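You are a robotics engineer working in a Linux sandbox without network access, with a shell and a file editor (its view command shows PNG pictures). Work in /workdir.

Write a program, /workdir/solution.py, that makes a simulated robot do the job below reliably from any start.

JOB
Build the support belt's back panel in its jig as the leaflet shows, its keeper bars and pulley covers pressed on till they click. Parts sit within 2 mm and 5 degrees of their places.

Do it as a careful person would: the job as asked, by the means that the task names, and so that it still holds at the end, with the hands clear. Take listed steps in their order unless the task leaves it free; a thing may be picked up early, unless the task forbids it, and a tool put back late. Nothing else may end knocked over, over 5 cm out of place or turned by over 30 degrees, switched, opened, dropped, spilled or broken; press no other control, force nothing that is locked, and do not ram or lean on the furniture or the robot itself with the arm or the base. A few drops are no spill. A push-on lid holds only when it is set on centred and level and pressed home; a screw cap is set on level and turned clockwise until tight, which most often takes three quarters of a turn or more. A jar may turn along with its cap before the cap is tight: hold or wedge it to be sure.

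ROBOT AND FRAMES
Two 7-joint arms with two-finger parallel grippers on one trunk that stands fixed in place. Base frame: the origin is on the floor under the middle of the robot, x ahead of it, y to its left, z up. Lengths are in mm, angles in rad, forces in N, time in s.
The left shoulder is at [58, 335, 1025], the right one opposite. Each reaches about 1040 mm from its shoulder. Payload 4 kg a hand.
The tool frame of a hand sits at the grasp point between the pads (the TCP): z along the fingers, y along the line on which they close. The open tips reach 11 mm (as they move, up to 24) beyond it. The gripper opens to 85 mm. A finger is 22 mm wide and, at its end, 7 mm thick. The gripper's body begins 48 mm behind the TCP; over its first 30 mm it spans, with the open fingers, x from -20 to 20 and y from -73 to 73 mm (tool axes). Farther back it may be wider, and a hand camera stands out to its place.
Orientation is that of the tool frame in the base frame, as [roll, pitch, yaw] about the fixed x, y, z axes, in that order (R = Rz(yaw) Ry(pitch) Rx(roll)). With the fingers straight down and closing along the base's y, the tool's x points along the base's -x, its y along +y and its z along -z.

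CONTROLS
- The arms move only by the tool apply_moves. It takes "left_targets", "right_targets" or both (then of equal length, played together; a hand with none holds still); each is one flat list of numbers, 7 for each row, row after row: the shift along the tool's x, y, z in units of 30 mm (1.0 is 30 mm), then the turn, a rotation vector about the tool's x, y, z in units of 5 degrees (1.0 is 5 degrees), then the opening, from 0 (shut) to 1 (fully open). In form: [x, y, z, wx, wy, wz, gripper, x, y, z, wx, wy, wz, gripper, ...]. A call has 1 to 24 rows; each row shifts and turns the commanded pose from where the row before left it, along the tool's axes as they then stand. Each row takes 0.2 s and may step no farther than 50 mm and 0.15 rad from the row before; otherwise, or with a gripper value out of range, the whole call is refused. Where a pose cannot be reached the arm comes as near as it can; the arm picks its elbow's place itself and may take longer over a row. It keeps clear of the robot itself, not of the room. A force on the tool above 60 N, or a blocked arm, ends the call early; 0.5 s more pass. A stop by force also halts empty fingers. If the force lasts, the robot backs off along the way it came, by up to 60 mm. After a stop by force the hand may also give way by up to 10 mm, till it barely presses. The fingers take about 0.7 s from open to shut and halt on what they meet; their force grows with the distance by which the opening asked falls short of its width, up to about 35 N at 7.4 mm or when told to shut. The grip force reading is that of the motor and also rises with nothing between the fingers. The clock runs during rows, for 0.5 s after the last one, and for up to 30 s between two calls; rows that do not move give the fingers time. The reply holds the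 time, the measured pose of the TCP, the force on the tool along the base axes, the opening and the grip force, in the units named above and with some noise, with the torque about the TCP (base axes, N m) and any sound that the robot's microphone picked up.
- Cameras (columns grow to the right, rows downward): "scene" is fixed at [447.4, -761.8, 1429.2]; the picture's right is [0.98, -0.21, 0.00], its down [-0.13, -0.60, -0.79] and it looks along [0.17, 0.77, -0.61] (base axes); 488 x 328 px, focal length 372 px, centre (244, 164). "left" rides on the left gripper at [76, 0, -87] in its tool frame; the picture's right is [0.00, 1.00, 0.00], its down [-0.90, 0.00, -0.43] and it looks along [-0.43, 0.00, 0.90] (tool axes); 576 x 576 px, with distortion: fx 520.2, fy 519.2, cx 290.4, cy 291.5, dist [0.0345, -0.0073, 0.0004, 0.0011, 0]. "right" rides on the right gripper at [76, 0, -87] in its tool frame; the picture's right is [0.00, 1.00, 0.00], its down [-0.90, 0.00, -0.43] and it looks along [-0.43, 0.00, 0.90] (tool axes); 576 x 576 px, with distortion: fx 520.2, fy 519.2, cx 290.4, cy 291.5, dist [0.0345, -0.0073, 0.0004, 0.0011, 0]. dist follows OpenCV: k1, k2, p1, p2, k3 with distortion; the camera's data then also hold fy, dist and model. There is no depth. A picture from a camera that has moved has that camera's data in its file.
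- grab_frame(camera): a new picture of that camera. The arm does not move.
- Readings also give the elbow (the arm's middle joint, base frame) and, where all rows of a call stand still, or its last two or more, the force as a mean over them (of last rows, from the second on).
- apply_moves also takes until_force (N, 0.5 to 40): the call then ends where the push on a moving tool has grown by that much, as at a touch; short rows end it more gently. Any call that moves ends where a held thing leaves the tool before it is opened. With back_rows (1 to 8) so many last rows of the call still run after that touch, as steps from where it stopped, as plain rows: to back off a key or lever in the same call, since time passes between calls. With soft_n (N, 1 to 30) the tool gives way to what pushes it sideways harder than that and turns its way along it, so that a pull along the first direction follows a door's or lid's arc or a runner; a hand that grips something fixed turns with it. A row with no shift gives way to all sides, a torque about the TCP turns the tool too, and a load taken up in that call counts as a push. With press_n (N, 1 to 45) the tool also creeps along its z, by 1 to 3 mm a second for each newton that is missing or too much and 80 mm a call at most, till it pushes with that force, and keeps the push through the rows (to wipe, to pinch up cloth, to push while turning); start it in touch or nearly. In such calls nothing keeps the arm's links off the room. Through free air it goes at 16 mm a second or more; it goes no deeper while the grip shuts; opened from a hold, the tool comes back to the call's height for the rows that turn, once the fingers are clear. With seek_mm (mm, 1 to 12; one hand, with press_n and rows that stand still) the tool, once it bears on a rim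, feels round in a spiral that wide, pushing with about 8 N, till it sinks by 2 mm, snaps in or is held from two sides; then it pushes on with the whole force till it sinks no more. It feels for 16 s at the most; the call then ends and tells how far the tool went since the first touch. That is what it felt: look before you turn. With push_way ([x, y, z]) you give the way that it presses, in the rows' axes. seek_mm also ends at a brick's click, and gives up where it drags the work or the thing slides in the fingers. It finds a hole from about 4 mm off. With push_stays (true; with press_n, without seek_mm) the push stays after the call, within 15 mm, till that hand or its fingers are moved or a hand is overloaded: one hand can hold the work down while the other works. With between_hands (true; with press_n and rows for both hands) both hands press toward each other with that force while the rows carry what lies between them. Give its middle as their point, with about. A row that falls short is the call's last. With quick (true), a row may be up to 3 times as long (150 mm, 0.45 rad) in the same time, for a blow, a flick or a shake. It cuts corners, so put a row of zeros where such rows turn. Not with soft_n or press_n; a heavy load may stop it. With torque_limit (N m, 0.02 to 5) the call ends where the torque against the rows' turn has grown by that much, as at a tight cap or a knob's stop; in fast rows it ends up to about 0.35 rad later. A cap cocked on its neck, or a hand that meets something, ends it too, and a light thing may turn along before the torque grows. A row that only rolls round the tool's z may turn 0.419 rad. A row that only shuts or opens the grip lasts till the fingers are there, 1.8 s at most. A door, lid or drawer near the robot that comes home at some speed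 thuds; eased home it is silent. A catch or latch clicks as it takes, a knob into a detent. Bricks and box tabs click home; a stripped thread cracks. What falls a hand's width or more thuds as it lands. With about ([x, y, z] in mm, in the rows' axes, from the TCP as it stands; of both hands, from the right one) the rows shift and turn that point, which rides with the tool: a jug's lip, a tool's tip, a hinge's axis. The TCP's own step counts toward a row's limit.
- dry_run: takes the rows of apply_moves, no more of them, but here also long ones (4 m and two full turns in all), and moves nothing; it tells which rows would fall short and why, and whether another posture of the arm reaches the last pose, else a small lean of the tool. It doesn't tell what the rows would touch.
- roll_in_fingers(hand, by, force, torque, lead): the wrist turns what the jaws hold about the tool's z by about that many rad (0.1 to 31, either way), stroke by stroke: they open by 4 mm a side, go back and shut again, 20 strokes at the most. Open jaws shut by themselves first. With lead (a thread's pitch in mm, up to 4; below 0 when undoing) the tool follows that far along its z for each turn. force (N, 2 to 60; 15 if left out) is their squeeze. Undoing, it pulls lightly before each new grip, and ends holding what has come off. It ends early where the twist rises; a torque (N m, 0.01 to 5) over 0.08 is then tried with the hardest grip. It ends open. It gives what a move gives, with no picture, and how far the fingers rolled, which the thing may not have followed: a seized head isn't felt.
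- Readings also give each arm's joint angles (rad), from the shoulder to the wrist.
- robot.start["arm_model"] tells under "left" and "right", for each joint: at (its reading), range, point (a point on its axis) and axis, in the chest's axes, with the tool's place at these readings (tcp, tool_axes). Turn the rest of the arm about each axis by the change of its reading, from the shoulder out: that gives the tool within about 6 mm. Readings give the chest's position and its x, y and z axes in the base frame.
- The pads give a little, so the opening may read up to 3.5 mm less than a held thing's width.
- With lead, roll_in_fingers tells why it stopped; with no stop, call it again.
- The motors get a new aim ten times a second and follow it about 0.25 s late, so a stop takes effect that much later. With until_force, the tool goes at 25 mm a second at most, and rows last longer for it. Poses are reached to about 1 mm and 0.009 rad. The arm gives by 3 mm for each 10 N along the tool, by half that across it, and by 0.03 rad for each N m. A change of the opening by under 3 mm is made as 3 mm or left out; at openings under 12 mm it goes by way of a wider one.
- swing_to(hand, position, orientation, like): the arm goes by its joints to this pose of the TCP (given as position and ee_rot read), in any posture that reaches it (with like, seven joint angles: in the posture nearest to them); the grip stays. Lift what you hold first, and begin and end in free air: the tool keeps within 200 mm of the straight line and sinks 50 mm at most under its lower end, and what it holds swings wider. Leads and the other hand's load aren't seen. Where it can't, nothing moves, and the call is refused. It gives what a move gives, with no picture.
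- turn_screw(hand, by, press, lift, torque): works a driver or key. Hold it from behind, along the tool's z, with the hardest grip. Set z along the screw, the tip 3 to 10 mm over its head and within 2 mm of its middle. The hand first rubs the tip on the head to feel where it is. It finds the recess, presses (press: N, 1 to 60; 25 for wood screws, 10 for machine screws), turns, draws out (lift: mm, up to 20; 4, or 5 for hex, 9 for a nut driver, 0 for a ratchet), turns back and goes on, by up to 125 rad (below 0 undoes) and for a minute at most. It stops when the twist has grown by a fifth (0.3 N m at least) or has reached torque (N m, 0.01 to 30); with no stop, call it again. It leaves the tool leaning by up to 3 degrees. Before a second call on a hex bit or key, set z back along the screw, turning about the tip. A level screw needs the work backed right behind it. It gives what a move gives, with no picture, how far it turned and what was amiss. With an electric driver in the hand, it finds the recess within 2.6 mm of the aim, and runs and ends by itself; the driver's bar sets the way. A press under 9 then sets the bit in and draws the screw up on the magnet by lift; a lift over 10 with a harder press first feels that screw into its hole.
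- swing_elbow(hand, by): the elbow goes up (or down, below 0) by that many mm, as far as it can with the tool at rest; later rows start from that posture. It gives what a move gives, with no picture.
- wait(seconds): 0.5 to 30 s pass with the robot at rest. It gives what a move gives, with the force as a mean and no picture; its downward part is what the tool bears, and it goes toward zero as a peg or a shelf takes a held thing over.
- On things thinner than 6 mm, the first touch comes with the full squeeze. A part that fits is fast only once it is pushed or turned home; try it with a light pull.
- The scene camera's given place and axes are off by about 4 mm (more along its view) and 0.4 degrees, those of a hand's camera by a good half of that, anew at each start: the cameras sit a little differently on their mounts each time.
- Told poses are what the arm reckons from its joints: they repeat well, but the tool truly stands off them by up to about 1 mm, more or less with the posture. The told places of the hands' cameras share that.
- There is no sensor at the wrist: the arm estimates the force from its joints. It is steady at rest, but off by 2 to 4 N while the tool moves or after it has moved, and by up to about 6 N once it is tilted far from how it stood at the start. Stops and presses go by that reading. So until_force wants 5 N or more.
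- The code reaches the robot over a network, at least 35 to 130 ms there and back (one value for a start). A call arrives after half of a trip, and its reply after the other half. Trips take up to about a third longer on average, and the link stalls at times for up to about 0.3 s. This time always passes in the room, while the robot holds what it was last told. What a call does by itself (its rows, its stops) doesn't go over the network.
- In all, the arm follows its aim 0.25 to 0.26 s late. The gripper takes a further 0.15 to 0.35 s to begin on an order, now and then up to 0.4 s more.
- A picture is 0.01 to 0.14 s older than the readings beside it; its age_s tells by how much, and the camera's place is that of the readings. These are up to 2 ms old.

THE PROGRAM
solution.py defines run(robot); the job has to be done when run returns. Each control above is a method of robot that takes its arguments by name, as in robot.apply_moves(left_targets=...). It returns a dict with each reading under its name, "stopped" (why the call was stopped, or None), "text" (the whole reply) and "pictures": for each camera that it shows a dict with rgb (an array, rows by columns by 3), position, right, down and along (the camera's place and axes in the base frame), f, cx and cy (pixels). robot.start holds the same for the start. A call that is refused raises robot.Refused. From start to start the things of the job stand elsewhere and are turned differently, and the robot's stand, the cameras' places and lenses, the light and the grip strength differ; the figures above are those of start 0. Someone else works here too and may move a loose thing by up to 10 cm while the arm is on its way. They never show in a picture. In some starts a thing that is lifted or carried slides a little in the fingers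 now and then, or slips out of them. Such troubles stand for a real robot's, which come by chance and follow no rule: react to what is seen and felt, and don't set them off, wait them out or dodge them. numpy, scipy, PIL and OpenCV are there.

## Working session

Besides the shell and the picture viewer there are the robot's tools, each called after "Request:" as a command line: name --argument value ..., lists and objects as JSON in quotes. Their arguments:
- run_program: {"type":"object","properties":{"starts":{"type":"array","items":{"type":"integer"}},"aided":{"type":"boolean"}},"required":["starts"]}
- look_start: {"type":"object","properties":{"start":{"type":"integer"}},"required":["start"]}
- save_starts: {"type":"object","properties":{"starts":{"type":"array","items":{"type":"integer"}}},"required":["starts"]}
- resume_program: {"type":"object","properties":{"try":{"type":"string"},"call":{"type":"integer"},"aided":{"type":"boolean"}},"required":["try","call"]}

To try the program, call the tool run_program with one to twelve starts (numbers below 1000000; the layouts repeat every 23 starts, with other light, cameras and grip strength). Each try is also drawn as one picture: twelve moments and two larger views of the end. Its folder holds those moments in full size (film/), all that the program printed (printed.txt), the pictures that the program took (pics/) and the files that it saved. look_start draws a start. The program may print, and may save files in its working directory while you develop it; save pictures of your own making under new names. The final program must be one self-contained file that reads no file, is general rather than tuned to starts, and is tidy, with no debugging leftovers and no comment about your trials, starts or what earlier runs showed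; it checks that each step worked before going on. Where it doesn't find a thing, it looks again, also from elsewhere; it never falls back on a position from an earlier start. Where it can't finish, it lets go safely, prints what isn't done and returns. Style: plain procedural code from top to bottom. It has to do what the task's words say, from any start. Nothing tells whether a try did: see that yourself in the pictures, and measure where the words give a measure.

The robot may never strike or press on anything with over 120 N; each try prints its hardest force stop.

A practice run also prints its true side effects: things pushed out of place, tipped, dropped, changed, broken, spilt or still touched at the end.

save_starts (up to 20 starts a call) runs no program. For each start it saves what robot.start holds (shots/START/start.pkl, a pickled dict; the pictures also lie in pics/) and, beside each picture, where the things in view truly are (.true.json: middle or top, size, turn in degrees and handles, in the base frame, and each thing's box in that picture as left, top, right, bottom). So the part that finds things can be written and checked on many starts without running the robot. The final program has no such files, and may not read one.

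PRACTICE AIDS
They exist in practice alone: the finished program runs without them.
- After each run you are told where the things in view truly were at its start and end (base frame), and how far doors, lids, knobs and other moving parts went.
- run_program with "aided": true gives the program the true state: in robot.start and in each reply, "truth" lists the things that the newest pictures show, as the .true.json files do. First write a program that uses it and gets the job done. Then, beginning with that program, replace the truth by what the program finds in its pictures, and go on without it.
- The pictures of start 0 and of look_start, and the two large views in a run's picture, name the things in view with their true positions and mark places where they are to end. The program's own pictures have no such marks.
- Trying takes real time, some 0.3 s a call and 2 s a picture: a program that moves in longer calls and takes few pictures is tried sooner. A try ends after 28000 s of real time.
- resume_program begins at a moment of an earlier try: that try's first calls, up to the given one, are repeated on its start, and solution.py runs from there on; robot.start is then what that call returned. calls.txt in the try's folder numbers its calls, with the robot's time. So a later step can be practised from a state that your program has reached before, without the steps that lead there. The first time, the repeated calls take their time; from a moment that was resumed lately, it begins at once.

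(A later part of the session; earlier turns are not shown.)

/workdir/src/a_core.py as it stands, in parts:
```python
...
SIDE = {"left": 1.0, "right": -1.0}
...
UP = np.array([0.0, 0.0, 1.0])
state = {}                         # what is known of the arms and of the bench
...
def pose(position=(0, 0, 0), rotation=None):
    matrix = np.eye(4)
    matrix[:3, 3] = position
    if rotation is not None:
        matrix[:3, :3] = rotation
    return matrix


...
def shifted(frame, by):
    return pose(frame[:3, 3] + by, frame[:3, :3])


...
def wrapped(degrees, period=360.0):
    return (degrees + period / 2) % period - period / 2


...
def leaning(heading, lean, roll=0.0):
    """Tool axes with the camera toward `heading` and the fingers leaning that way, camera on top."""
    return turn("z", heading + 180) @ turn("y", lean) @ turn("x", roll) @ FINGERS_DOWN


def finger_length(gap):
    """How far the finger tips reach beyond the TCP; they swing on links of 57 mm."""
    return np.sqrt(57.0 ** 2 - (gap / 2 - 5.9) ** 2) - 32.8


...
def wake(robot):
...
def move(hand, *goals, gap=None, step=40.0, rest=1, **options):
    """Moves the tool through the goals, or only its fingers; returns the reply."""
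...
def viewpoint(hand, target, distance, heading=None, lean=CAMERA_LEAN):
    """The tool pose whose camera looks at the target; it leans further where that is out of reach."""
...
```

```bash
cd /workdir; cat dev/lib.py; echo ------; cat dev/ba.py; echo -----; cat solution.py | tail -80
```

```text
import numpy as np, cv2, pickle, json
from PIL import Image
def project(p,P):
    P=np.asarray(P,float); d=P-p['position']
    z=d@p['along']; x=d@p['right']/z; y=d@p['down']/z
    k1,k2,p1,p2,k3=p.get('dist',np.zeros(5))
    r2=x*x+y*y; s=1+k1*r2+k2*r2*r2+k3*r2**3
    xd=x*s+2*p1*x*y+p2*(r2+2*x*x); yd=y*s+p1*(r2+2*y*y)+2*p2*x*y
    return np.stack([p['f']*xd+p['cx'],p.get('fy',p['f'])*yd+p['cy']],-1)
def ray(p,uv):
    uv=np.asarray(uv,float)
    K=np.array([[p['f'],0,p['cx']],[0,p.get('fy',p['f']),p['cy']],[0,0,1]])
    n=cv2.undistortPoints(uv.reshape(-1,1,2),K,np.asarray(p.get('dist',np.zeros(5)),float)).reshape(uv.shape)
    return n[...,:1]*p['right']+n[...,1:]*p['down']+p['along']
def onplane(p,uv,z):
    d=ray(p,uv); return p['position']+d*((z-p['position'][2])/d[...,2:])
def ortho(p,c,z,hx,hy,s):
    xs=c[0]+hx-np.arange(int(2*hx*s))/s; ys=c[1]+hy-np.arange(int(2*hy*s))/s
    X,Y=np.meshgrid(xs,ys,indexing='ij')
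    uv=project(p,np.stack([X,Y,np.full_like(X,z)],-1)).astype(np.float32)
    return cv2.remap(p['rgb'],uv[...,0],uv[...,1],cv2.INTER_CUBIC)
def tri(obs):
    A=np.zeros((3,3));b=np.zeros(3)
    for p,uv in obs:
        d=ray(p,uv);d/=np.linalg.norm(d);M=np.eye(3)-np.outer(d,d);A+=M;b+=M@p['position']
    X=np.linalg.solve(A,b)
    return X,[np.round(project(p,X)-uv,1) for p,uv in obs]
def loadpic(path):
    p=json.load(open(path[:-4]+'.json')); p={k:(np.array(v) if isinstance(v,list) else v) for k,v in p.items()}
    p['rgb']=np.array(Image.open(path).convert('RGB')); return p
------
from lib import *
from scipy.spatial.transform import Rotation as Rot
from scipy.optimize import least_squares
from scipy.ndimage import map_coordinates
P=pickle.load(open('../runs/005_start0/views.pkl','rb'))
def adj(p,e):
    q=dict(p); A=np.stack([p['right'],p['down'],p['along']],1)
    q['position']=p['position']+A@e[:3]; B=A@Rot.from_rotvec(e[3:6]/200).as_matrix()
    q['right'],q['down'],q['along']=B.T
    if len(e)>6: q['f']=p['f']*(1+e[6]/100); q['fy']=p['fy']*(1+e[6]/100)
    return q
def prism(poly,z0,z1,name):
    out=[]
    poly=np.array(poly,float)
    for a,b in zip(poly,np.roll(poly,-1,0)):
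        t=(b-a)/np.linalg.norm(b-a); n=np.array([t[1],-t[0]])
        if n@((a+b)/2-poly.mean(0))<0: n=-n
        L=np.linalg.norm(b-a)
        for s in np.linspace(3,L-3,int(L/3)):
            out.append((a+t*s,t,n,z0,z1,name))
    return out
def rect(x0,x1,y0,y1): return [(x0,y0),(x1,y0),(x1,y1),(x0,y1)]
E=prism(rect(-105,105,-155,155),740,750,'plate')
for s in (1,-1):
    E+=prism(rect(-30,30,s*136,s*148),750,756,'stopE')
    for t in (1,-1): E+=prism(rect(s*86,s*98,t*40,t*80),750,756,'stopS')
if __name__=='__main__':
  for h in ('left','right'):
    e=np.zeros(7); J=np.array([720,5,0,0.])
    V=[P[f'{h}{i}'] for i in range(8)]
    for W in (12,6,4,3):
        obs=[]
        for p in V:
            q=adj(p,e); rgb=cv2.GaussianBlur(p['rgb'].astype(np.float32),(0,0),0.7)
            g=(rgb[...,1]-rgb[...,0])
            lum=rgb[...,0]
            pts=[];tan=[];nm=[];nn=[]
            for a,t,n,z0,z1,name in E:
                X=np.r_[a+J[:2],z1]
                if (q['position']-X)[:2]@n>0: continue
                pts.append(np.r_[a,z1]);nm.append(name);nn.append(np.r_[n,0]);tan.append(np.r_[t,0])
            pts=np.array(pts);nn=np.array(nn);nm=np.array(nm);tan=np.array(tan)
            Rz=Rot.from_euler('z',J[3]/200).as_matrix()
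            X=pts@Rz.T+J[:3]; uv=project(q,X); tt=project(q,X+tan)-uv; n2=np.stack([tt[:,1],-tt[:,0]],1); n2/=np.linalg.norm(n2,axis=1)[:,None]
            n2*=np.sign(((project(q,X+nn)-uv)*n2).sum(1))[:,None]
            s=np.arange(-W,W+.01,.25); S=uv[:,None]+n2[:,None]*s[None,:,None]
            pr=map_coordinates(lum,[S[...,1],S[...,0]],order=1); d=np.gradient(pr,axis=1)*4*np.where(nm=='plate',1,-1)[:,None]
            k=d.argmax(1); ok=(d.max(1)>12)&(k>0)&(k<len(s)-1)&(uv>8).all(1)&(uv<568).all(1)&~((uv[:,1]>350)&(abs(uv[:,0]-288)>160))
            obs.append((pts[ok],(uv+n2*s[k][:,None])[ok],n2[ok],nm[ok],nn[ok]))
        def res(x,cat=True):
            out=[]
            Rz=Rot.from_euler('z',x[10]/200).as_matrix()
            for i,(p,(pts,uv,n2,nm,nn)) in enumerate(zip(V,obs)):
                ee=x[:7].copy(); ee[:6]+=x[17+6*i:23+6*i]
                pp=pts.copy()
                for j,name in enumerate(('plate','stopE','stopS')):
                    pp[nm==name]+=nn[nm==name]*x[11+j]
                    if j: pp[nm==name,2]+=x[14+j]
                out.append(((project(adj(p,ee),pp@Rz.T+x[7:10])-uv)*n2).sum(1))
            if not cat: return out
            return np.concatenate(out+[x[17:]/0.3*.5,x[14:15],x[6:7]*FW])
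        for FW in (0.01,100):
          x0=np.r_[e,J,np.zeros(6+48)]
          r=least_squares(res,x0,loss='soft_l1',f_scale=.4); x=r.x
          if W==3: print(h,'cam',np.round(x[:7],2),'jig',np.round(x[7:11],2),'model',np.round(x[11:17],2),'res',[round(float(np.median(abs(o))),2) for o in res(x,False)])
        e=x[:7];J=x[7:11]
    print(np.round(x[17:].reshape(-1,6),2))
    pickle.dump(x,open(f'cal_{h}.pkl','wb'))
-----


def move(hand, *goals, gap=None, step=40.0, rest=1, **options):
    """Moves the tool through the goals, or only its fingers; returns the reply."""
    arm = state[hand]
    if gap is not None:
        arm["opening"] = float(np.clip(gap, 0, FULL_GAP))
    poses = path_poses(hand, goals, step)
    poses += [poses[-1] if poses else arm["aim"]] * rest
    distance = np.linalg.norm(poses[-1][:3, 3] - arm["aim"][:3, 3])
    for first in range(0, len(poses), 24):
        rows = []
        for target in poses[first:first + 24]:
            change = inverse(arm["aim"]) @ target
            rows += [*change[:3, 3] / 30, *np.degrees(spin_vector(change[:3, :3])) / 5, arm["opening"] / FULL_GAP]
            arm["aim"] = target
        reply = state["robot"].apply_moves(**{hand + "_targets": [float(v) for v in rows]}, **options)
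        note(reply)
        if reply["stopped"]:
            break
    follow_readings(hand, 1.0 if reply["stopped"] else min(0.25 + distance / 150, 0.8))
    return reply


def follow_readings(hand, share):
    """Draws the remembered commanded pose toward the measured one, which scatters about it."""
    arm = state[hand]
    shift = arm["tool"][:3, 3] - arm["aim"][:3, 3]
    twist = spin_vector(arm["tool"][:3, :3] @ arm["aim"][:3, :3].T)
    lost = np.linalg.norm(twist) > 0.03
    if lost or np.linalg.norm(shift) > 4:
        share = 1.0
    arm["aim"] = pose(arm["aim"][:3, 3] + share * shift, spin(twist * (1.0 if lost else 0.15)) @ arm["aim"][:3, :3])


def told_camera(picture):
    axes = np.stack([picture["right"], picture["down"], picture["along"]], axis=1)
    return pose(picture["position"], Rotation.from_matrix(axes).as_matrix())


def viewpoint(hand, target, distance, heading=None, lean=CAMERA_LEAN):
    """The tool pose whose camera looks at the target; it leans further where that is out of reach."""
    mount = state[hand]["mount"]
    heading = outward(hand, target) if heading is None else heading
    for more in np.arange(0, 31, 3):
        axes = leaning(heading, lean + more)
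        tool = pose(target - axes @ (mount[:3, 3] + distance * mount[:3, 2]), axes)
        if reachable(hand, tool):
            break
    return tool
import pickle
META=[]
def snap(hand,tag):
    r=state['robot'].grab_frame(camera=hand); p=dict(r['pictures'][hand]); p['png']=cv2.imencode('.png',p.pop('rgb'))[1]
    META.append(dict(tag=tag,hand=hand,pic=p,tool=state[hand]['tool'],gap=state[hand]['gap'],truth=r.get('truth')))
    return r.get('truth')
def park(hand): return pose([540,SIDE[hand]*450,980],leaning(0,25))
def run(robot):
    wake(robot)
    for h in SIDE: move(h,park(h))
    for h in SIDE:
        s=SIDE[h]
        move(h,viewpoint(h,np.array([720,0,750.]),450)); t=snap(h,'first')
        if isinstance(t,dict): t=t['things']
        J=np.array([k for k in t if k['name']=='panel jig'][0]['centre'],float); o=outward(h,J)
        for i,(d,dist,hd,ln) in enumerate([((0,0),300,o,25),((0,s*50),230,o-s*55,28),((0,0),260,o,50),((0,s*50),230,o+s*55,28),((-30,s*50),230,o,12)]):
            move(h,viewpoint(h,J+np.r_[d,5],dist,hd,ln)); snap(h,f'jig{i}')
        for i,d in enumerate([(-110,s*290),(70,s*330)]):
            move(h,viewpoint(h,J+np.r_[d,0],420,0)); t=snap(h,f'survey{i}')
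        if isinstance(t,dict): t=t['things']
        for i,k in enumerate(t):
            if k['name'].split()[-1] not in (('stay','bar') if h=='left' else ('pulley','cover')): continue
            c=np.array(k['centre']); a=k['yaw']+(0 if 'bar' not in k['name'] else 90)
            if 'pulley'==k['name'].split()[-1]: a=outward(h,c)+90
            side=turn('z',a)[:,0]
            for j in (1,-1):
                T=viewpoint(h,c,240 if h=='left' else 200); move(h,shifted(T,side*j*40)) if reachable(h,shifted(T,side*j*40)) else move(h,viewpoint(h,c+side*j*40,240 if h=='left' else 200))
                snap(h,f'close {i} {j}')
        move(h,park(h))
    pickle.dump((META,{k:v for k,v in robot.start.items()}),open('meta.pkl','wb'))
```

View /workdir/start0/pics/000_scene.png

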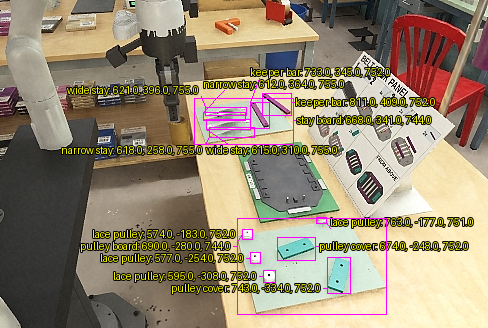

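```bash
cd /workdir; cat dev/sheet.py; cat > dev/data.py <<'E'
import pickle, cv2, numpy as np
def load(n):
    M,S=pickle.load(open(f'/workdir/data/{n}.pkl','rb'))
    for m in M:
        m['pic']['rgb']=cv2.imdecode(m['pic']['png'],1)
        if isinstance(m['truth'],dict): m['truth']=m['truth']['things']
    return M,S
def sheet(ims,path,cols=4,size=None):
    if size: ims=[cv2.resize(i,(size,int(size*i.shape[0]/i.shape[1])),interpolation=cv2.INTER_AREA) for i in ims]
    h=max(i.shape[0] for i in ims); w=max(i.shape[1] for i in ims)
    rows=(len(ims)+cols-1)//cols
    S=np.zeros((rows*h,cols*w,3),np.uint8)
    for k,i in enumerate(ims):
        S[k//cols*h:k//cols*h+i.shape[0],k%cols*w:k%cols*w+i.shape[1]]=i
    cv2.imwrite(path,S[...,::-1])
E
cd dev; python -c "
from data import *
M,S=load(46)
for m in M: print(m['hand'],m['tag'],end='; ')
print(M[6]['truth'][:3]); print({k:v for k,v in M[0]['pic'].items() if k not in('rgb','png')})
sheet([M[i]['pic']['rgb'] for i in (0,1,2,6,7,8,10,16,26,27,28,36)],'/tmp/a.png',4,440)
"
```

```text
import pickle,cv2,numpy as np,sys
M,_=pickle.load(open(sys.argv[1],'rb'))
ims=[cv2.resize(cv2.imdecode(m['pic']['png'],1),(240,240),interpolation=cv2.INTER_AREA) for m in M]
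while len(ims)%8: ims.append(ims[0]*0)
cv2.imwrite('/workdir/pics/a.png',np.vstack([np.hstack(ims[i:i+8]) for i in range(0,len(ims),8)])[...,::-1])
print([k['name'] for k in M[0]['truth']])
left first; left jig0; left jig1; left jig2; left jig3; left jig4; left survey0; left survey1; left close 0 1; left close 0 -1; left close 1 1; left close 1 -1; left close 2 1; left close 2 -1; left close 3 1; left close 3 -1; left close 8 1; left close 8 -1; left close 10 1; left close 10 -1; right first; right jig0; right jig1; right jig2; right jig3; right jig4; right survey0; right survey1; right close 4 1; right close 4 -1; right close 5 1; right close 5 -1; right close 6 1; right close 6 -1; right close 7 1; right close 7 -1; right close 9 1; right close 9 -1; right close 11 1; right close 11 -1; [{'name': 'wide stay', 'centre': [621.0, 396.0, 755.0], 'size': [18.0, 150.0, 15.0], 'yaw': -86.0, 'tilt': 0, 'foot_top_z': [748.0, 763.0]}, {'name': 'wide stay', 'centre': [615.0, 310.0, 755.0], 'size': [18.0, 150.0, 15.0], 'yaw': -87.0, 'tilt': 0, 'foot_top_z': [748.0, 763.0]}, {'name': 'narrow stay', 'centre': [612.0, 364.0, 755.0], 'size': [13.0, 150.0, 15.0], 'yaw': -87.0, 'tilt': 0, 'foot_top_z': [748.0, 763.0]}]
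{'position': array([ 720.9,    2.6, 1199.6]), 'right': array([-4.441e-01, -8.959e-01, -5.000e-04]), 'down': array([-0.8959,  0.4441,  0.004 ]), 'along': array([-0.0034,  0.0023, -1.    ]), 'f': 520.2, 'cx': 290.4, 'cy': 291.5, 'fy': 519.2, 'dist': array([ 0.0345, -0.0073,  0.0004,  0.0011,  0.    ]), 'model': 'radial', 'age_s': 0.055}
```

View /tmp/a.png

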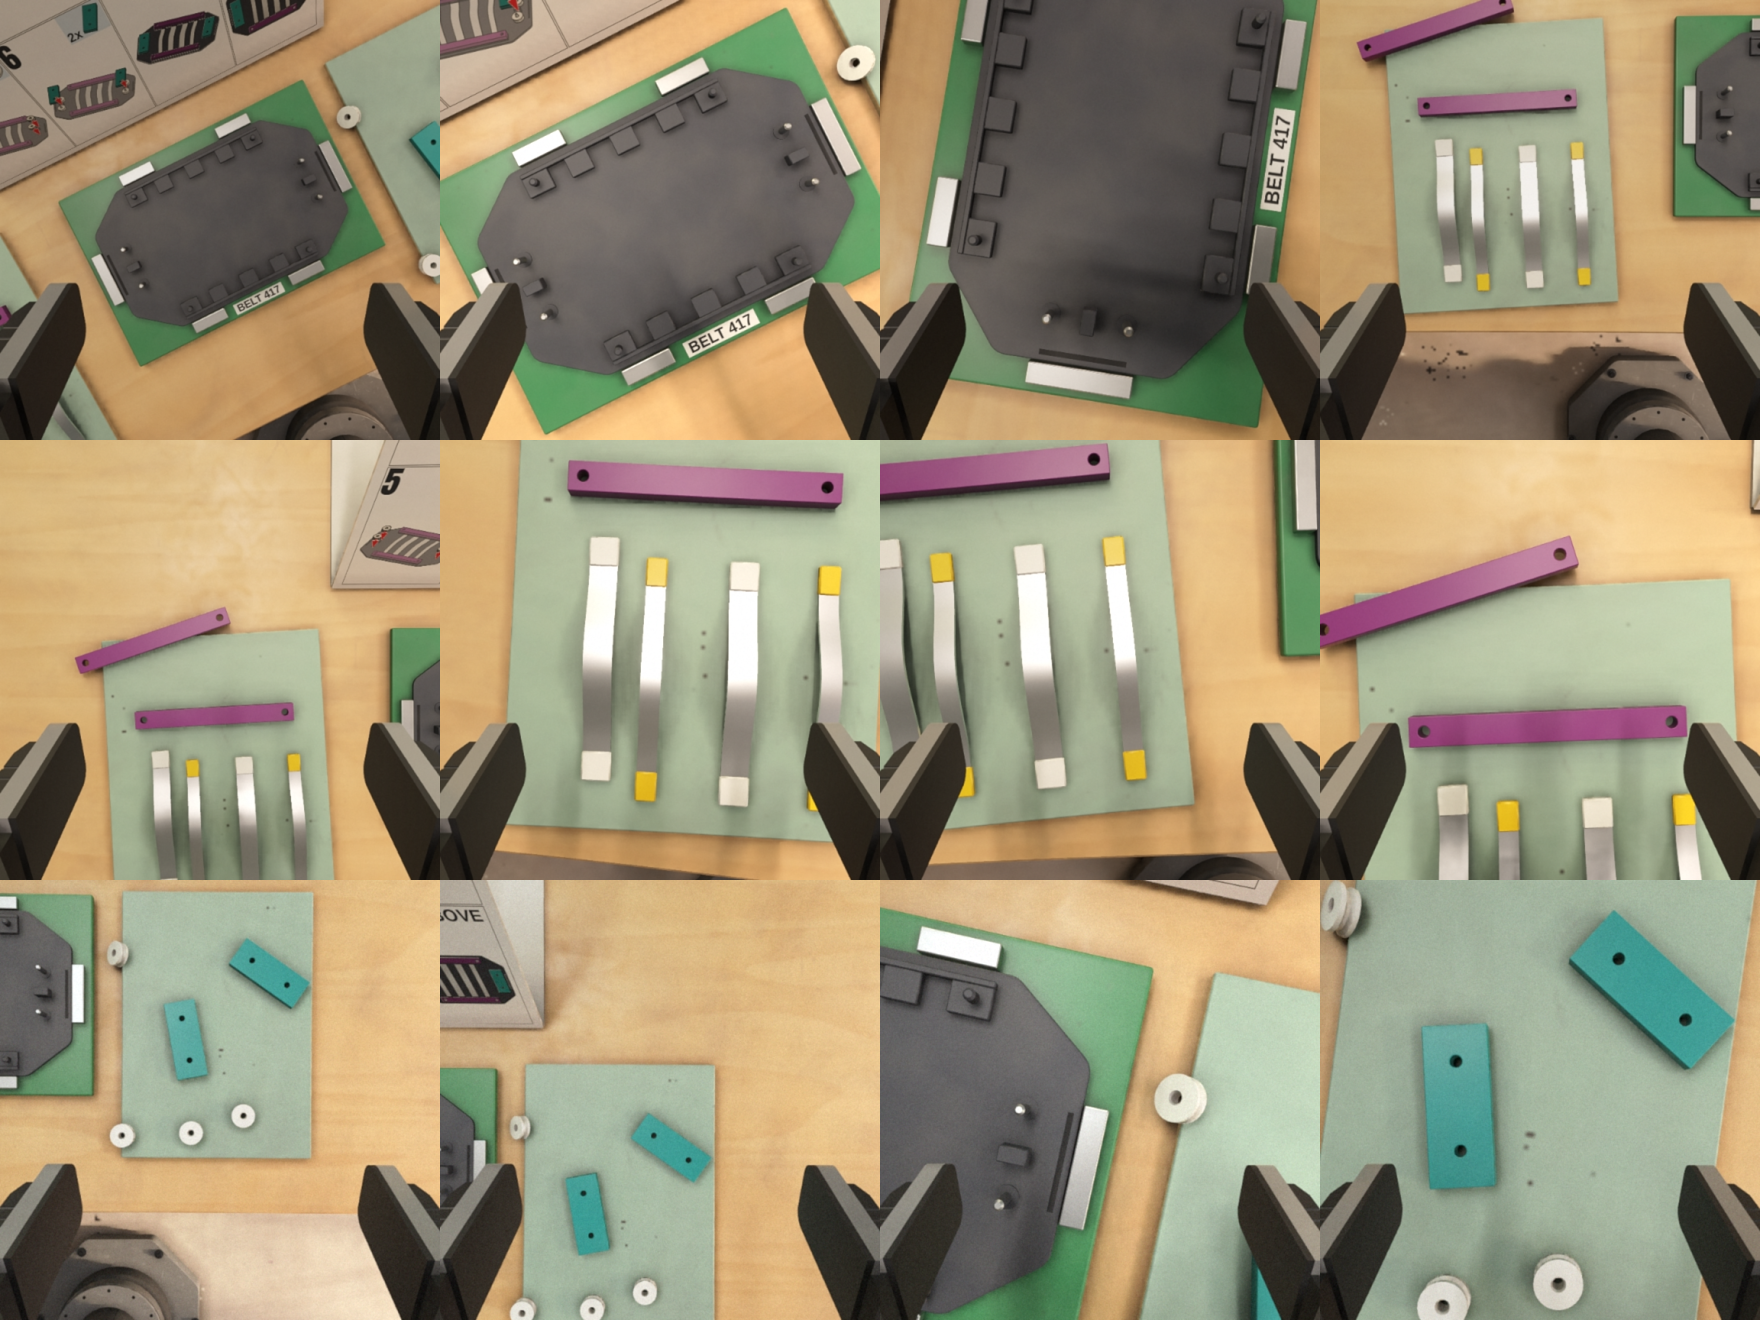

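```bash
cd /workdir; cat > dev/exp1.py <<'E'

import pickle
META=[]
def snap(hand,tag):
    r=state['robot'].grab_frame(camera=hand); p=dict(r['pictures'][hand]); p['png']=cv2.imencode('.png',p.pop('rgb'))[1]
    t=r.get('truth')
    if isinstance(t,dict): t=t['things']
    META.append(dict(tag=tag,hand=hand,pic=p,tool=state[hand]['tool'],gap=state[hand]['gap'],truth=t))
    return t
def park(hand): return pose([540,SIDE[hand]*450,980],leaning(0,25))
def tip_pose(point,axes,gap):
    L=finger_length(gap)
    low=min((axes@np.array([a,0,L]))[2] for a in (-11,11))
    c=axes@np.array([0,0,L-4]); 
    return pose([point[0]-c[0],point[1]-c[1],point[2]-low],axes)
def show(tag,r,hand):
    a=state[hand]; extra=[l for l in r['text'].split('\n') if not l.startswith(('left_','right_','chest','clock','truth'))]
    print(tag,np.round(a['tool'][:3,3],1),np.round(a['force'],1),round(a['gap'],1),r[hand+'_grip_force'],r['stopped'],' | '.join(extra)[:300])
def transfer(hand,src,zsup,axes,w,dst,dz,axes2,tag,depth=1.5):
    g=tip_pose(np.r_[src[:2],zsup+depth],axes,w)
    move(hand,shifted(g,UP*60),gap=w+14); snap(hand,tag+' above')
    r=move(hand,g,step=15); 
    r=move(hand,gap=0,rest=4); show(tag+' grip',r,hand); snap(hand,tag+' grip')
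    p=tip_pose(np.r_[dst[:2],dz+depth],axes2,w)
    move(hand,shifted(g,UP*50),step=20); move(hand,shifted(p,UP*50)); r=move(hand,shifted(p,UP*22)); show(tag+' hover',r,hand); snap(hand,tag+' hover')
    r=move(hand,shifted(p,-UP*2),step=5,until_force=6); show(tag+' down (aim z %.1f)'%p[2,3],r,hand); snap(hand,tag+' down')
    return p
def release(hand,w,tag):
    r=move(hand,gap=w+8,rest=3); show(tag+' open',r,hand); move(hand,shifted(state[hand]['aim'],UP*60),step=15); t=snap(hand,tag+' after')
    print('   ',[(k['name'],k['centre'],k['yaw'],k['tilt']) for k in t if abs(k['centre'][1]-5)<140 and k['name'].split()[-1] in (tag.split()[0],'jig')])
def run(robot):
    wake(robot)
    for h in SIDE: move(h,park(h))
    J=np.array([720,5,0.])
    h='left'
    for c,a,w,y in (((615,310),3,17,-19),((621,396),4,17,19),((618,258),3,12,-54),((612,364),3,12,54)):
        transfer(h,np.array(c),748,leaning(a,25),w,J+[0,y,0],754,leaning(0,25),'stay %d'%y,depth=5); release(h,w,'stay %d'%y)
    p=transfer(h,np.array([733,345]),748,leaning(-87,30),18,J+[-69,0,0],758,leaning(-90,30),'bar near')
    r=move(h,press_n=15,push_way=[float(v) for v in p[:3,:3].T@-UP],rest=5); show('press15',r,h)
    r=move(h,press_n=35,push_way=[float(v) for v in p[:3,:3].T@-UP],rest=5); show('press35',r,h)
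    release(h,18,'bar near')
    move(h,park(h))
    h='right'
    for c,d in (((595,-308),(22,-108)),((577,-254),(-22,-108))):
        transfer(h,np.array(c),748,leaning(0,25),24,J+[*d,0],755,leaning(0,25),'pulley %d'%d[0]); release(h,24,'pulley %d'%d[0])
    t=snap(h,'x'); move(h,viewpoint(h,np.array([674,-243,750.]),300)); t=snap(h,'x')
    k=min((k for k in t if 'cover' in k['name']),key=lambda k:k['centre'][0]); print(k)
    p=transfer(h,np.array(k['centre']),748,leaning(wrapped(k['yaw']+90,180),25),32,J+[0,-108,0],764,leaning(0,25),'cover')
    r=move(h,press_n=15,push_way=[float(v) for v in p[:3,:3].T@-UP],rest=5); show('press15',r,h)
    r=move(h,press_n=35,push_way=[float(v) for v in p[:3,:3].T@-UP],rest=5); show('press35',r,h)
    release(h,32,'cover')
    move(h,park(h))
    pickle.dump((META,{}),open('meta.pkl','wb'))
E
cat src/a_core.py dev/exp1.py > solution.py; cd dev; python -c "
from data import *
M,S=load(46)
for k in M[7]['truth']+M[26]['truth']: print(k['name'],k['centre'],k['yaw'],k['tilt'])"
```

```text
wide stay [621.0, 396.0, 755.0] -86.0 0
wide stay [615.0, 310.0, 755.0] -87.0 0
narrow stay [612.0, 364.0, 755.0] -87.0 0
narrow stay [618.0, 258.0, 755.0] -87.0 0
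lace pulley [763.0, -177.0, 751.0] -161.0 41
lace pulley [577.0, -254.0, 752.0] -136.0 0
lace pulley [595.0, -308.0, 752.0] -139.0 0
lace pulley [574.0, -183.0, 752.0] 64.0 0
keeper bar [733.0, 345.0, 752.0] -87.0 0
pulley cover [674.0, -248.0, 752.0] -79.0 0
keeper bar [811.0, 409.0, 752.0] 109.0 0
pulley cover [743.0, -334.0, 752.0] 145.0 0
stay board [668.0, 341.0, 744.0] -87.0 0
pulley board [690.0, -280.0, 744.0] -90.0 0
leaflet [964.0, 12.0, 873.0] -90.0 0
wide stay [621.0, 396.0, 755.0] -86.0 0
wide stay [615.0, 310.0, 755.0] -87.0 0
narrow stay [612.0, 364.0, 755.0] -87.0 0
narrow stay [618.0, 258.0, 755.0] -87.0 0
lace pulley [763.0, -177.0, 751.0] -161.0 41
lace pulley [577.0, -254.0, 752.0] -136.0 0
lace pulley [595.0, -308.0, 752.0] -139.0 0
lace pulley [574.0, -183.0, 752.0] 64.0 0
keeper bar [733.0, 345.0, 752.0] -87.0 0
pulley cover [674.0, -248.0, 752.0] -79.0 0
keeper bar [811.0, 409.0, 752.0] 109.0 0
pulley cover [743.0, -334.0, 752.0] 145.0 0
stay board [668.0, 341.0, 744.0] -87.0 0
pulley board [690.0, -280.0, 744.0] -90.0 0
back shell [720.0, 5.0, 760.0] -90.0 0
panel jig [720.0, 5.0, 748.0] -90.0 0
```

Request:
run_program --starts '[0]' --aided true

```text
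start 0: the program ran to its end; ended at 158 s after 125 calls; force stops 0; side effects: none; picture: runs/010_start0/film.png
truly, at the start (base frame, mm): wide stay middle [621.0, 396.0, 755.0], turned -86.0 degrees; wide stay middle [615.0, 310.0, 755.0], turned -87.0 degrees; narrow stay middle [612.0, 364.0, 755.0], turned -87.0 degrees; narrow stay middle [618.0, 258.0, 755.0], turned -87.0 degrees; lace pulley middle [763.0, -177.0, 751.0], turned -161.0 degrees; lace pulley middle [577.0, -254.0, 752.0], turned -136.0 degrees; lace pulley middle [595.0, -308.0, 752.0], turned -139.0 degrees; lace pulley middle [574.0, -183.0, 752.0], turned 64.0 degrees; keeper bar middle [733.0, 345.0, 752.0], turned -87.0 degrees; pulley cover middle [674.0, -248.0, 752.0], turned -79.0 degrees; keeper bar middle [811.0, 409.0, 752.0], turned 109.0 degrees; pulley cover middle [743.0, -334.0, 752.0], turned 145.0 degrees; stay board middle [668.0, 341.0, 744.0], turned -87.0 degrees; pulley board middle [690.0, -280.0, 744.0], turned -90.0 degrees
truly, at the end (base frame, mm): wide stay middle [721.0, 23.0, 761.0], turned -90.0 degrees; wide stay middle [722.0, -17.0, 766.0], turned -89.0 degrees; narrow stay middle [721.0, 59.0, 763.0], turned -90.0 degrees; narrow stay middle [627.0, 312.0, 755.0], turned -85.0 degrees; lace pulley middle [763.0, -177.0, 751.0], turned -161.0 degrees; keeper bar middle [652.0, 4.0, 766.0], turned -90.0 degrees; pulley cover middle [721.0, -104.0, 769.0], turned -90.0 degrees; keeper bar middle [811.0, 409.0, 752.0], turned 109.0 degrees; pulley cover middle [743.0, -334.0, 752.0], turned 145.0 degrees; stay board middle [668.0, 341.0, 744.0], turned -87.0 degrees; pulley board middle [690.0, -280.0, 744.0], turned -90.0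 degrees
316, -4.189] | stopped in row 6 (right hand): the force on the tool changed by as much as was asked; the commanded pose now lies on the row's line, as far along as the tool got
pulley 22 open [ 733.8 -102.8  783. ] [ 1.6 -1.8 -1.1] 32.4 0.1 None right joints allow a turn about the tool's z of: [3.316, -4.189]
    [('lace pulley', [743.0, -103.0, 759.0], -140.0, 0), ('panel jig', [720.0, 5.0, 748.0], -90.0, 0)]
pulley -22 grip [ 568.5 -253.9  775.6] [ 0.3  0.6 -0.1] 24.0 34.8 None right joints allow a turn about the tool's z of: [4.363, -4.887]
pulley -22 hover [ 690.5 -103.7  805. ] [ 1.5  1.  -0.9] 24.0 34.7 None right joints allow a turn about the tool's z of: [3.491, -4.363]
pulley -22 down (aim z 782.8) [ 689.8 -102.9  782.4] [ 0.7 -1.1  2.2] 24.0 35.2 None right joints allow a turn about the tool's z of: [3.491, -4.363]
pulley -22 open [ 689.7 -102.9  781.4] [ 1.1 -0.1 -1.3] 32.9 0.1 None right joints allow a turn about the tool's z of: [3.491, -4.363]
    [('lace pulley', [698.0, -103.0, 759.0], -136.0, 0), ('lace pulley', [743.0, -103.0, 759.0], -140.0, 0), ('panel jig', [720.0, 5.0, 748.0], -90.0, 0)]
{'name': 'pulley cover', 'centre': [674.0, -248.0, 752.0], 'size': [32.0, 80.0, 8.0], 'yaw': -79.0, 'tilt': 0, 'foot_top_z': [748.0, 756.0]}
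cover grip [ 666.4 -249.8  776.2] [1.5 1.6 2.8] 31.9 35.0 None right joints allow a turn about the tool's z of: [4.189, -4.014]
cover hover [ 711.2 -103.6  812.2] [ 1.4 -0.6 -1.8] 31.9 34.9 None right joints allow a turn about the tool's z of: [3.491, -4.189]
cover down (aim z 791.3) [ 711.8 -102.9  797. ] [ 1.3  0.8 -3.1] 31.9 34.7 stopped in row 5 (right hand): the force on the tool changed by as much as was asked; the commanded pose now lies on the row's line, as far along as the tool got right joints allow a turn about the tool's z of: [3.491, -4.189] | heard: snap | stopped in row 5 (right hand): the force on the tool changed by as much as was asked; the commanded pose now lies on the row's line, as far along as the tool got
press15 [ 713.  -103.8  792.9] [-8.  -3.4 15. ] 31.9 35.0 None right joints allow a turn about the tool's z of: [3.491, -4.189]
press35 [ 714.4 -103.7  788.9] [-13.3  -6.5  33.2] 31.9 34.9 None right joints allow a turn about the tool's z of: [3.491, -4.363]
cover open [ 714.4 -104.   789.1] [ 0.6  0.4 -1.1] 39.6 0.0 None right joints allow a turn about the tool's z of: [3.491, -4.189]
    [('pulley cover', [721.0, -104.0, 769.0], -90.0, 0), ('panel jig', [720.0, 5.0, 748.0], -90.0, 0)]
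```

```bash
cd /workdir; sed 's/\(left\|right\) joints allow a turn about the tool.s z of: \[[^]]*\]//; s/the force on the tool changed by as much as was asked; the commanded pose now lies on the row.s line, as far along as the tool got/F/g' runs/010_start0/printed.txt | cut -c1-260; cd dev; python -c "
from data import *
M,S=pickle.load(open('../runs/010_start0/meta.pkl','rb'))
for m in M: m['pic']['rgb']=cv2.imdecode(m['pic']['png'],1)
print([(i,m['tag']) for i,m in enumerate(M)])
sheet([M[i]['pic']['rgb'] for i in (1,2,3,7,21,22,23,24,27,28,39,40)],'/tmp/a.png',4,480)
"
```

```text
stay -19 grip [606.4 310.  779.8] [1.3 0.  0.6] 18.0 34.3 None 
stay -19 hover [711.7 -14.8 807.8] [1.  1.5 0.6] 18.0 35.0 None 
stay -19 down (aim z 785.5) [712.2 -15.7 789.8] [1.3 0.1 1.5] 18.0 34.6 stopped in row 6 (left hand): F  | stopped in row 6 (left hand): F
stay -19 open [712.2 -15.7 789.8] [1.3 0.3 0.9] 25.2 0.1 None 
    [('wide stay', [721.0, -15.0, 766.0], -90.0, 0), ('panel jig', [720.0, 5.0, 748.0], -90.0, 0)]
stay 19 grip [612.8 395.  780.1] [1.6 0.3 3.5] 18.0 35.1 None 
stay 19 hover [711.7  24.7 806.9] [0.7 1.2 0.8] 18.0 33.8 None 
stay 19 down (aim z 785.5) [712.2  23.3 786. ] [-0.5  0.7  4.3] 18.0 34.2 None 
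stay 19 open [711.6  23.5 783.8] [0.3 0.7 1.4] 25.2 0.0 None 
    [('wide stay', [720.0, 23.0, 761.0], -90.0, 0), ('wide stay', [721.0, -15.0, 766.0], -90.0, 0), ('panel jig', [720.0, 5.0, 748.0], -90.0, 0)]
stay -54 grip [609.7 258.7 779.6] [ 2.1 -0.3 -0.1] 0.0 26.2 None 
stay -54 hover [712.4 -48.9 806.7] [ 0.4 -0.7  0.3] 0.0 26.0 None 
stay -54 down (aim z 785.6) [711.4 -48.6 783.6] [0.4 0.2 1.6] 0.0 26.2 None 
stay -54 open [711.4 -48.5 784.4] [0.5 0.2 1. ] 19.9 0.0 None 
    [('wide stay', [720.0, 23.0, 761.0], -90.0, 0), ('wide stay', [721.0, -15.0, 766.0], -90.0, 0), ('panel jig', [720.0, 5.0, 748.0], -90.0, 0)]
stay 54 grip [603.1 364.  780.3] [0.  0.7 1.3] 12.7 35.1 None 
stay 54 hover [711.2  59.5 807.6] [1.3 0.1 1.4] 12.7 34.7 None 
stay 54 down (aim z 785.6) [712.3  59.1 788.4] [1. 1. 2.] 12.7 34.8 stopped in row 6 (left hand): F  | stopped in row 6 (left hand): F
stay 54 open [712.3  59.1 788.4] [1.1 1.  1.3] 19.9 0.1 None 
    [('wide stay', [720.0, 23.0, 761.0], -90.0, 0), ('wide stay', [721.0, -15.0, 766.0], -90.0, 0), ('narrow stay', [721.0, 59.0, 764.0], -90.0, 3), ('panel jig', [720.0, 5.0, 748.0], -90.0, 0)]
bar near grip [732.1 354.6 776.6] [ 2.  -0.2  0.7] 18.0 34.8 None 
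bar near hover [650.9  15.8 808.7] [0.2 0.1 0.5] 18.0 34.7 None 
bar near down (aim z 785.9) [651.5  15.  789.9] [1.2 1.  1.5] 18.0 34.5 stopped in row 6 (left hand): F  | stopped in row 6 (left hand): F
press15 [651.7  14.6 789.4] [-4.   4.2 15.2] 18.0 34.8 None 
press35 [651.9  13.9 787.3] [-11.    8.1  33.9] 18.0 34.7 None 
bar near open [651.8  14.1 787.8] [1.  0.3 0.1] 25.7 0.0 None 
    [('keeper bar', [652.0, 4.0, 766.0], -90.0, 2), ('panel jig', [720.0, 5.0, 748.0], -90.0, 0)]
pulley 22 grip [ 586.2 -307.7  776.3] [ 0.6 -0.6 -1.2] 24.0 35.2 None 
pulley 22 hover [ 733.2 -103.3  804.8] [ 2.7  0.  -1.8] 24.0 34.7 None 
pulley 22 down (aim z 782.8) [ 733.8 -102.8  783. ] [ 1.5 -1.8 -0.4] 24.0 35.2 stopped in row 6 (right hand): F  | stopped in row 6 (right hand): F
pulley 22 open [ 733.8 -102.8  783. ] [ 1.6 -1.8 -1.1] 32.4 0.1 None 
    [('lace pulley', [743.0, -103.0, 759.0], -140.0, 0), ('panel jig', [720.0, 5.0, 748.0], -90.0, 0)]
pulley -22 grip [ 568.5 -253.9  775.6] [ 0.3  0.6 -0.1] 24.0 34.8 None 
pulley -22 hover [ 690.5 -103.7  805. ] [ 1.5  1.  -0.9] 24.0 34.7 None 
pulley -22 down (aim z 782.8) [ 689.8 -102.9  782.4] [ 0.7 -1.1  2.2] 24.0 35.2 None 
pulley -22 open [ 689.7 -102.9  781.4] [ 1.1 -0.1 -1.3] 32.9 0.1 None 
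    [('lace pulley', [698.0, -103.0, 759.0], -136.0, 0), ('lace pulley', [743.0, -103.0, 759.0], -140.0, 0), ('panel jig', [720.0, 5.0, 748.0], -90.0, 0)]
{'name': 'pulley cover', 'centre': [674.0, -248.0, 752.0], 'size': [32.0, 80.0, 8.0], 'yaw': -79.0, 'tilt': 0, 'foot_top_z': [748.0, 756.0]}
cover grip [ 666.4 -249.8  776.2] [1.5 1.6 2.8] 31.9 35.0 None 
cover hover [ 711.2 -103.6  812.2] [ 1.4 -0.6 -1.8] 31.9 34.9 None 
cover down (aim z 791.3) [ 711.8 -102.9  797. ] [ 1.3  0.8 -3.1] 31.9 34.7 stopped in row 5 (right hand): F  | heard: snap | stopped in row 5 (right hand): F
press15 [ 713.  -103.8  792.9] [-8.  -3.4 15. ] 31.9 35.0 None 
press35 [ 714.4 -103.7  788.9] [-13.3  -6.5  33.2] 31.9 34.9 None 
cover open [ 714.4 -104.   789.1] [ 0.6  0.4 -1.1] 39.6 0.0 None 
    [('pulley cover', [721.0, -104.0, 769.0], -90.0, 0), ('panel jig', [720.0, 5.0, 748.0], -90.0, 0)]
[(0, 'stay -19 above'), (1, 'stay -19 grip'), (2, 'stay -19 hover'), (3, 'stay -19 down'), (4, 'stay -19 after'), (5, 'stay 19 above'), (6, 'stay 19 grip'), (7, 'stay 19 hover'), (8, 'stay 19 down'), (9, 'stay 19 after'), (10, 'stay -54 above'), (11, 'stay -54 grip'), (12, 'stay -54 hover'), (13, 'stay -54 down'), (14, 'stay -54 after'), (15, 'stay 54 above'), (16, 'stay 54 grip'), (17, 'stay 54 hover'), (18, 'stay 54 down'), (19, 'stay 54 after'), (20, 'bar near above'), (21, 'bar near grip'), (22, 'bar near hover'), (23, 'bar near down'), (24, 'bar near after'), (25, 'pulley 22 above'), (26, 'pulley 22 grip'), (27, 'pulley 22 hover'), (28, 'pulley 22 down'), (29, 'pulley 22 after'), (30, 'pulley -22 above'), (31, 'pulley -22 grip'), (32, 'pulley -22 hover'), (33, 'pulley -22 down'), (34, 'pulley -22 after'), (35, 'x'), (36, 'x'), (37, 'cover above'), (38, 'cover grip'), (39, 'cover hover'), (40, 'cover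 down'), (41, 'cover after')]
```

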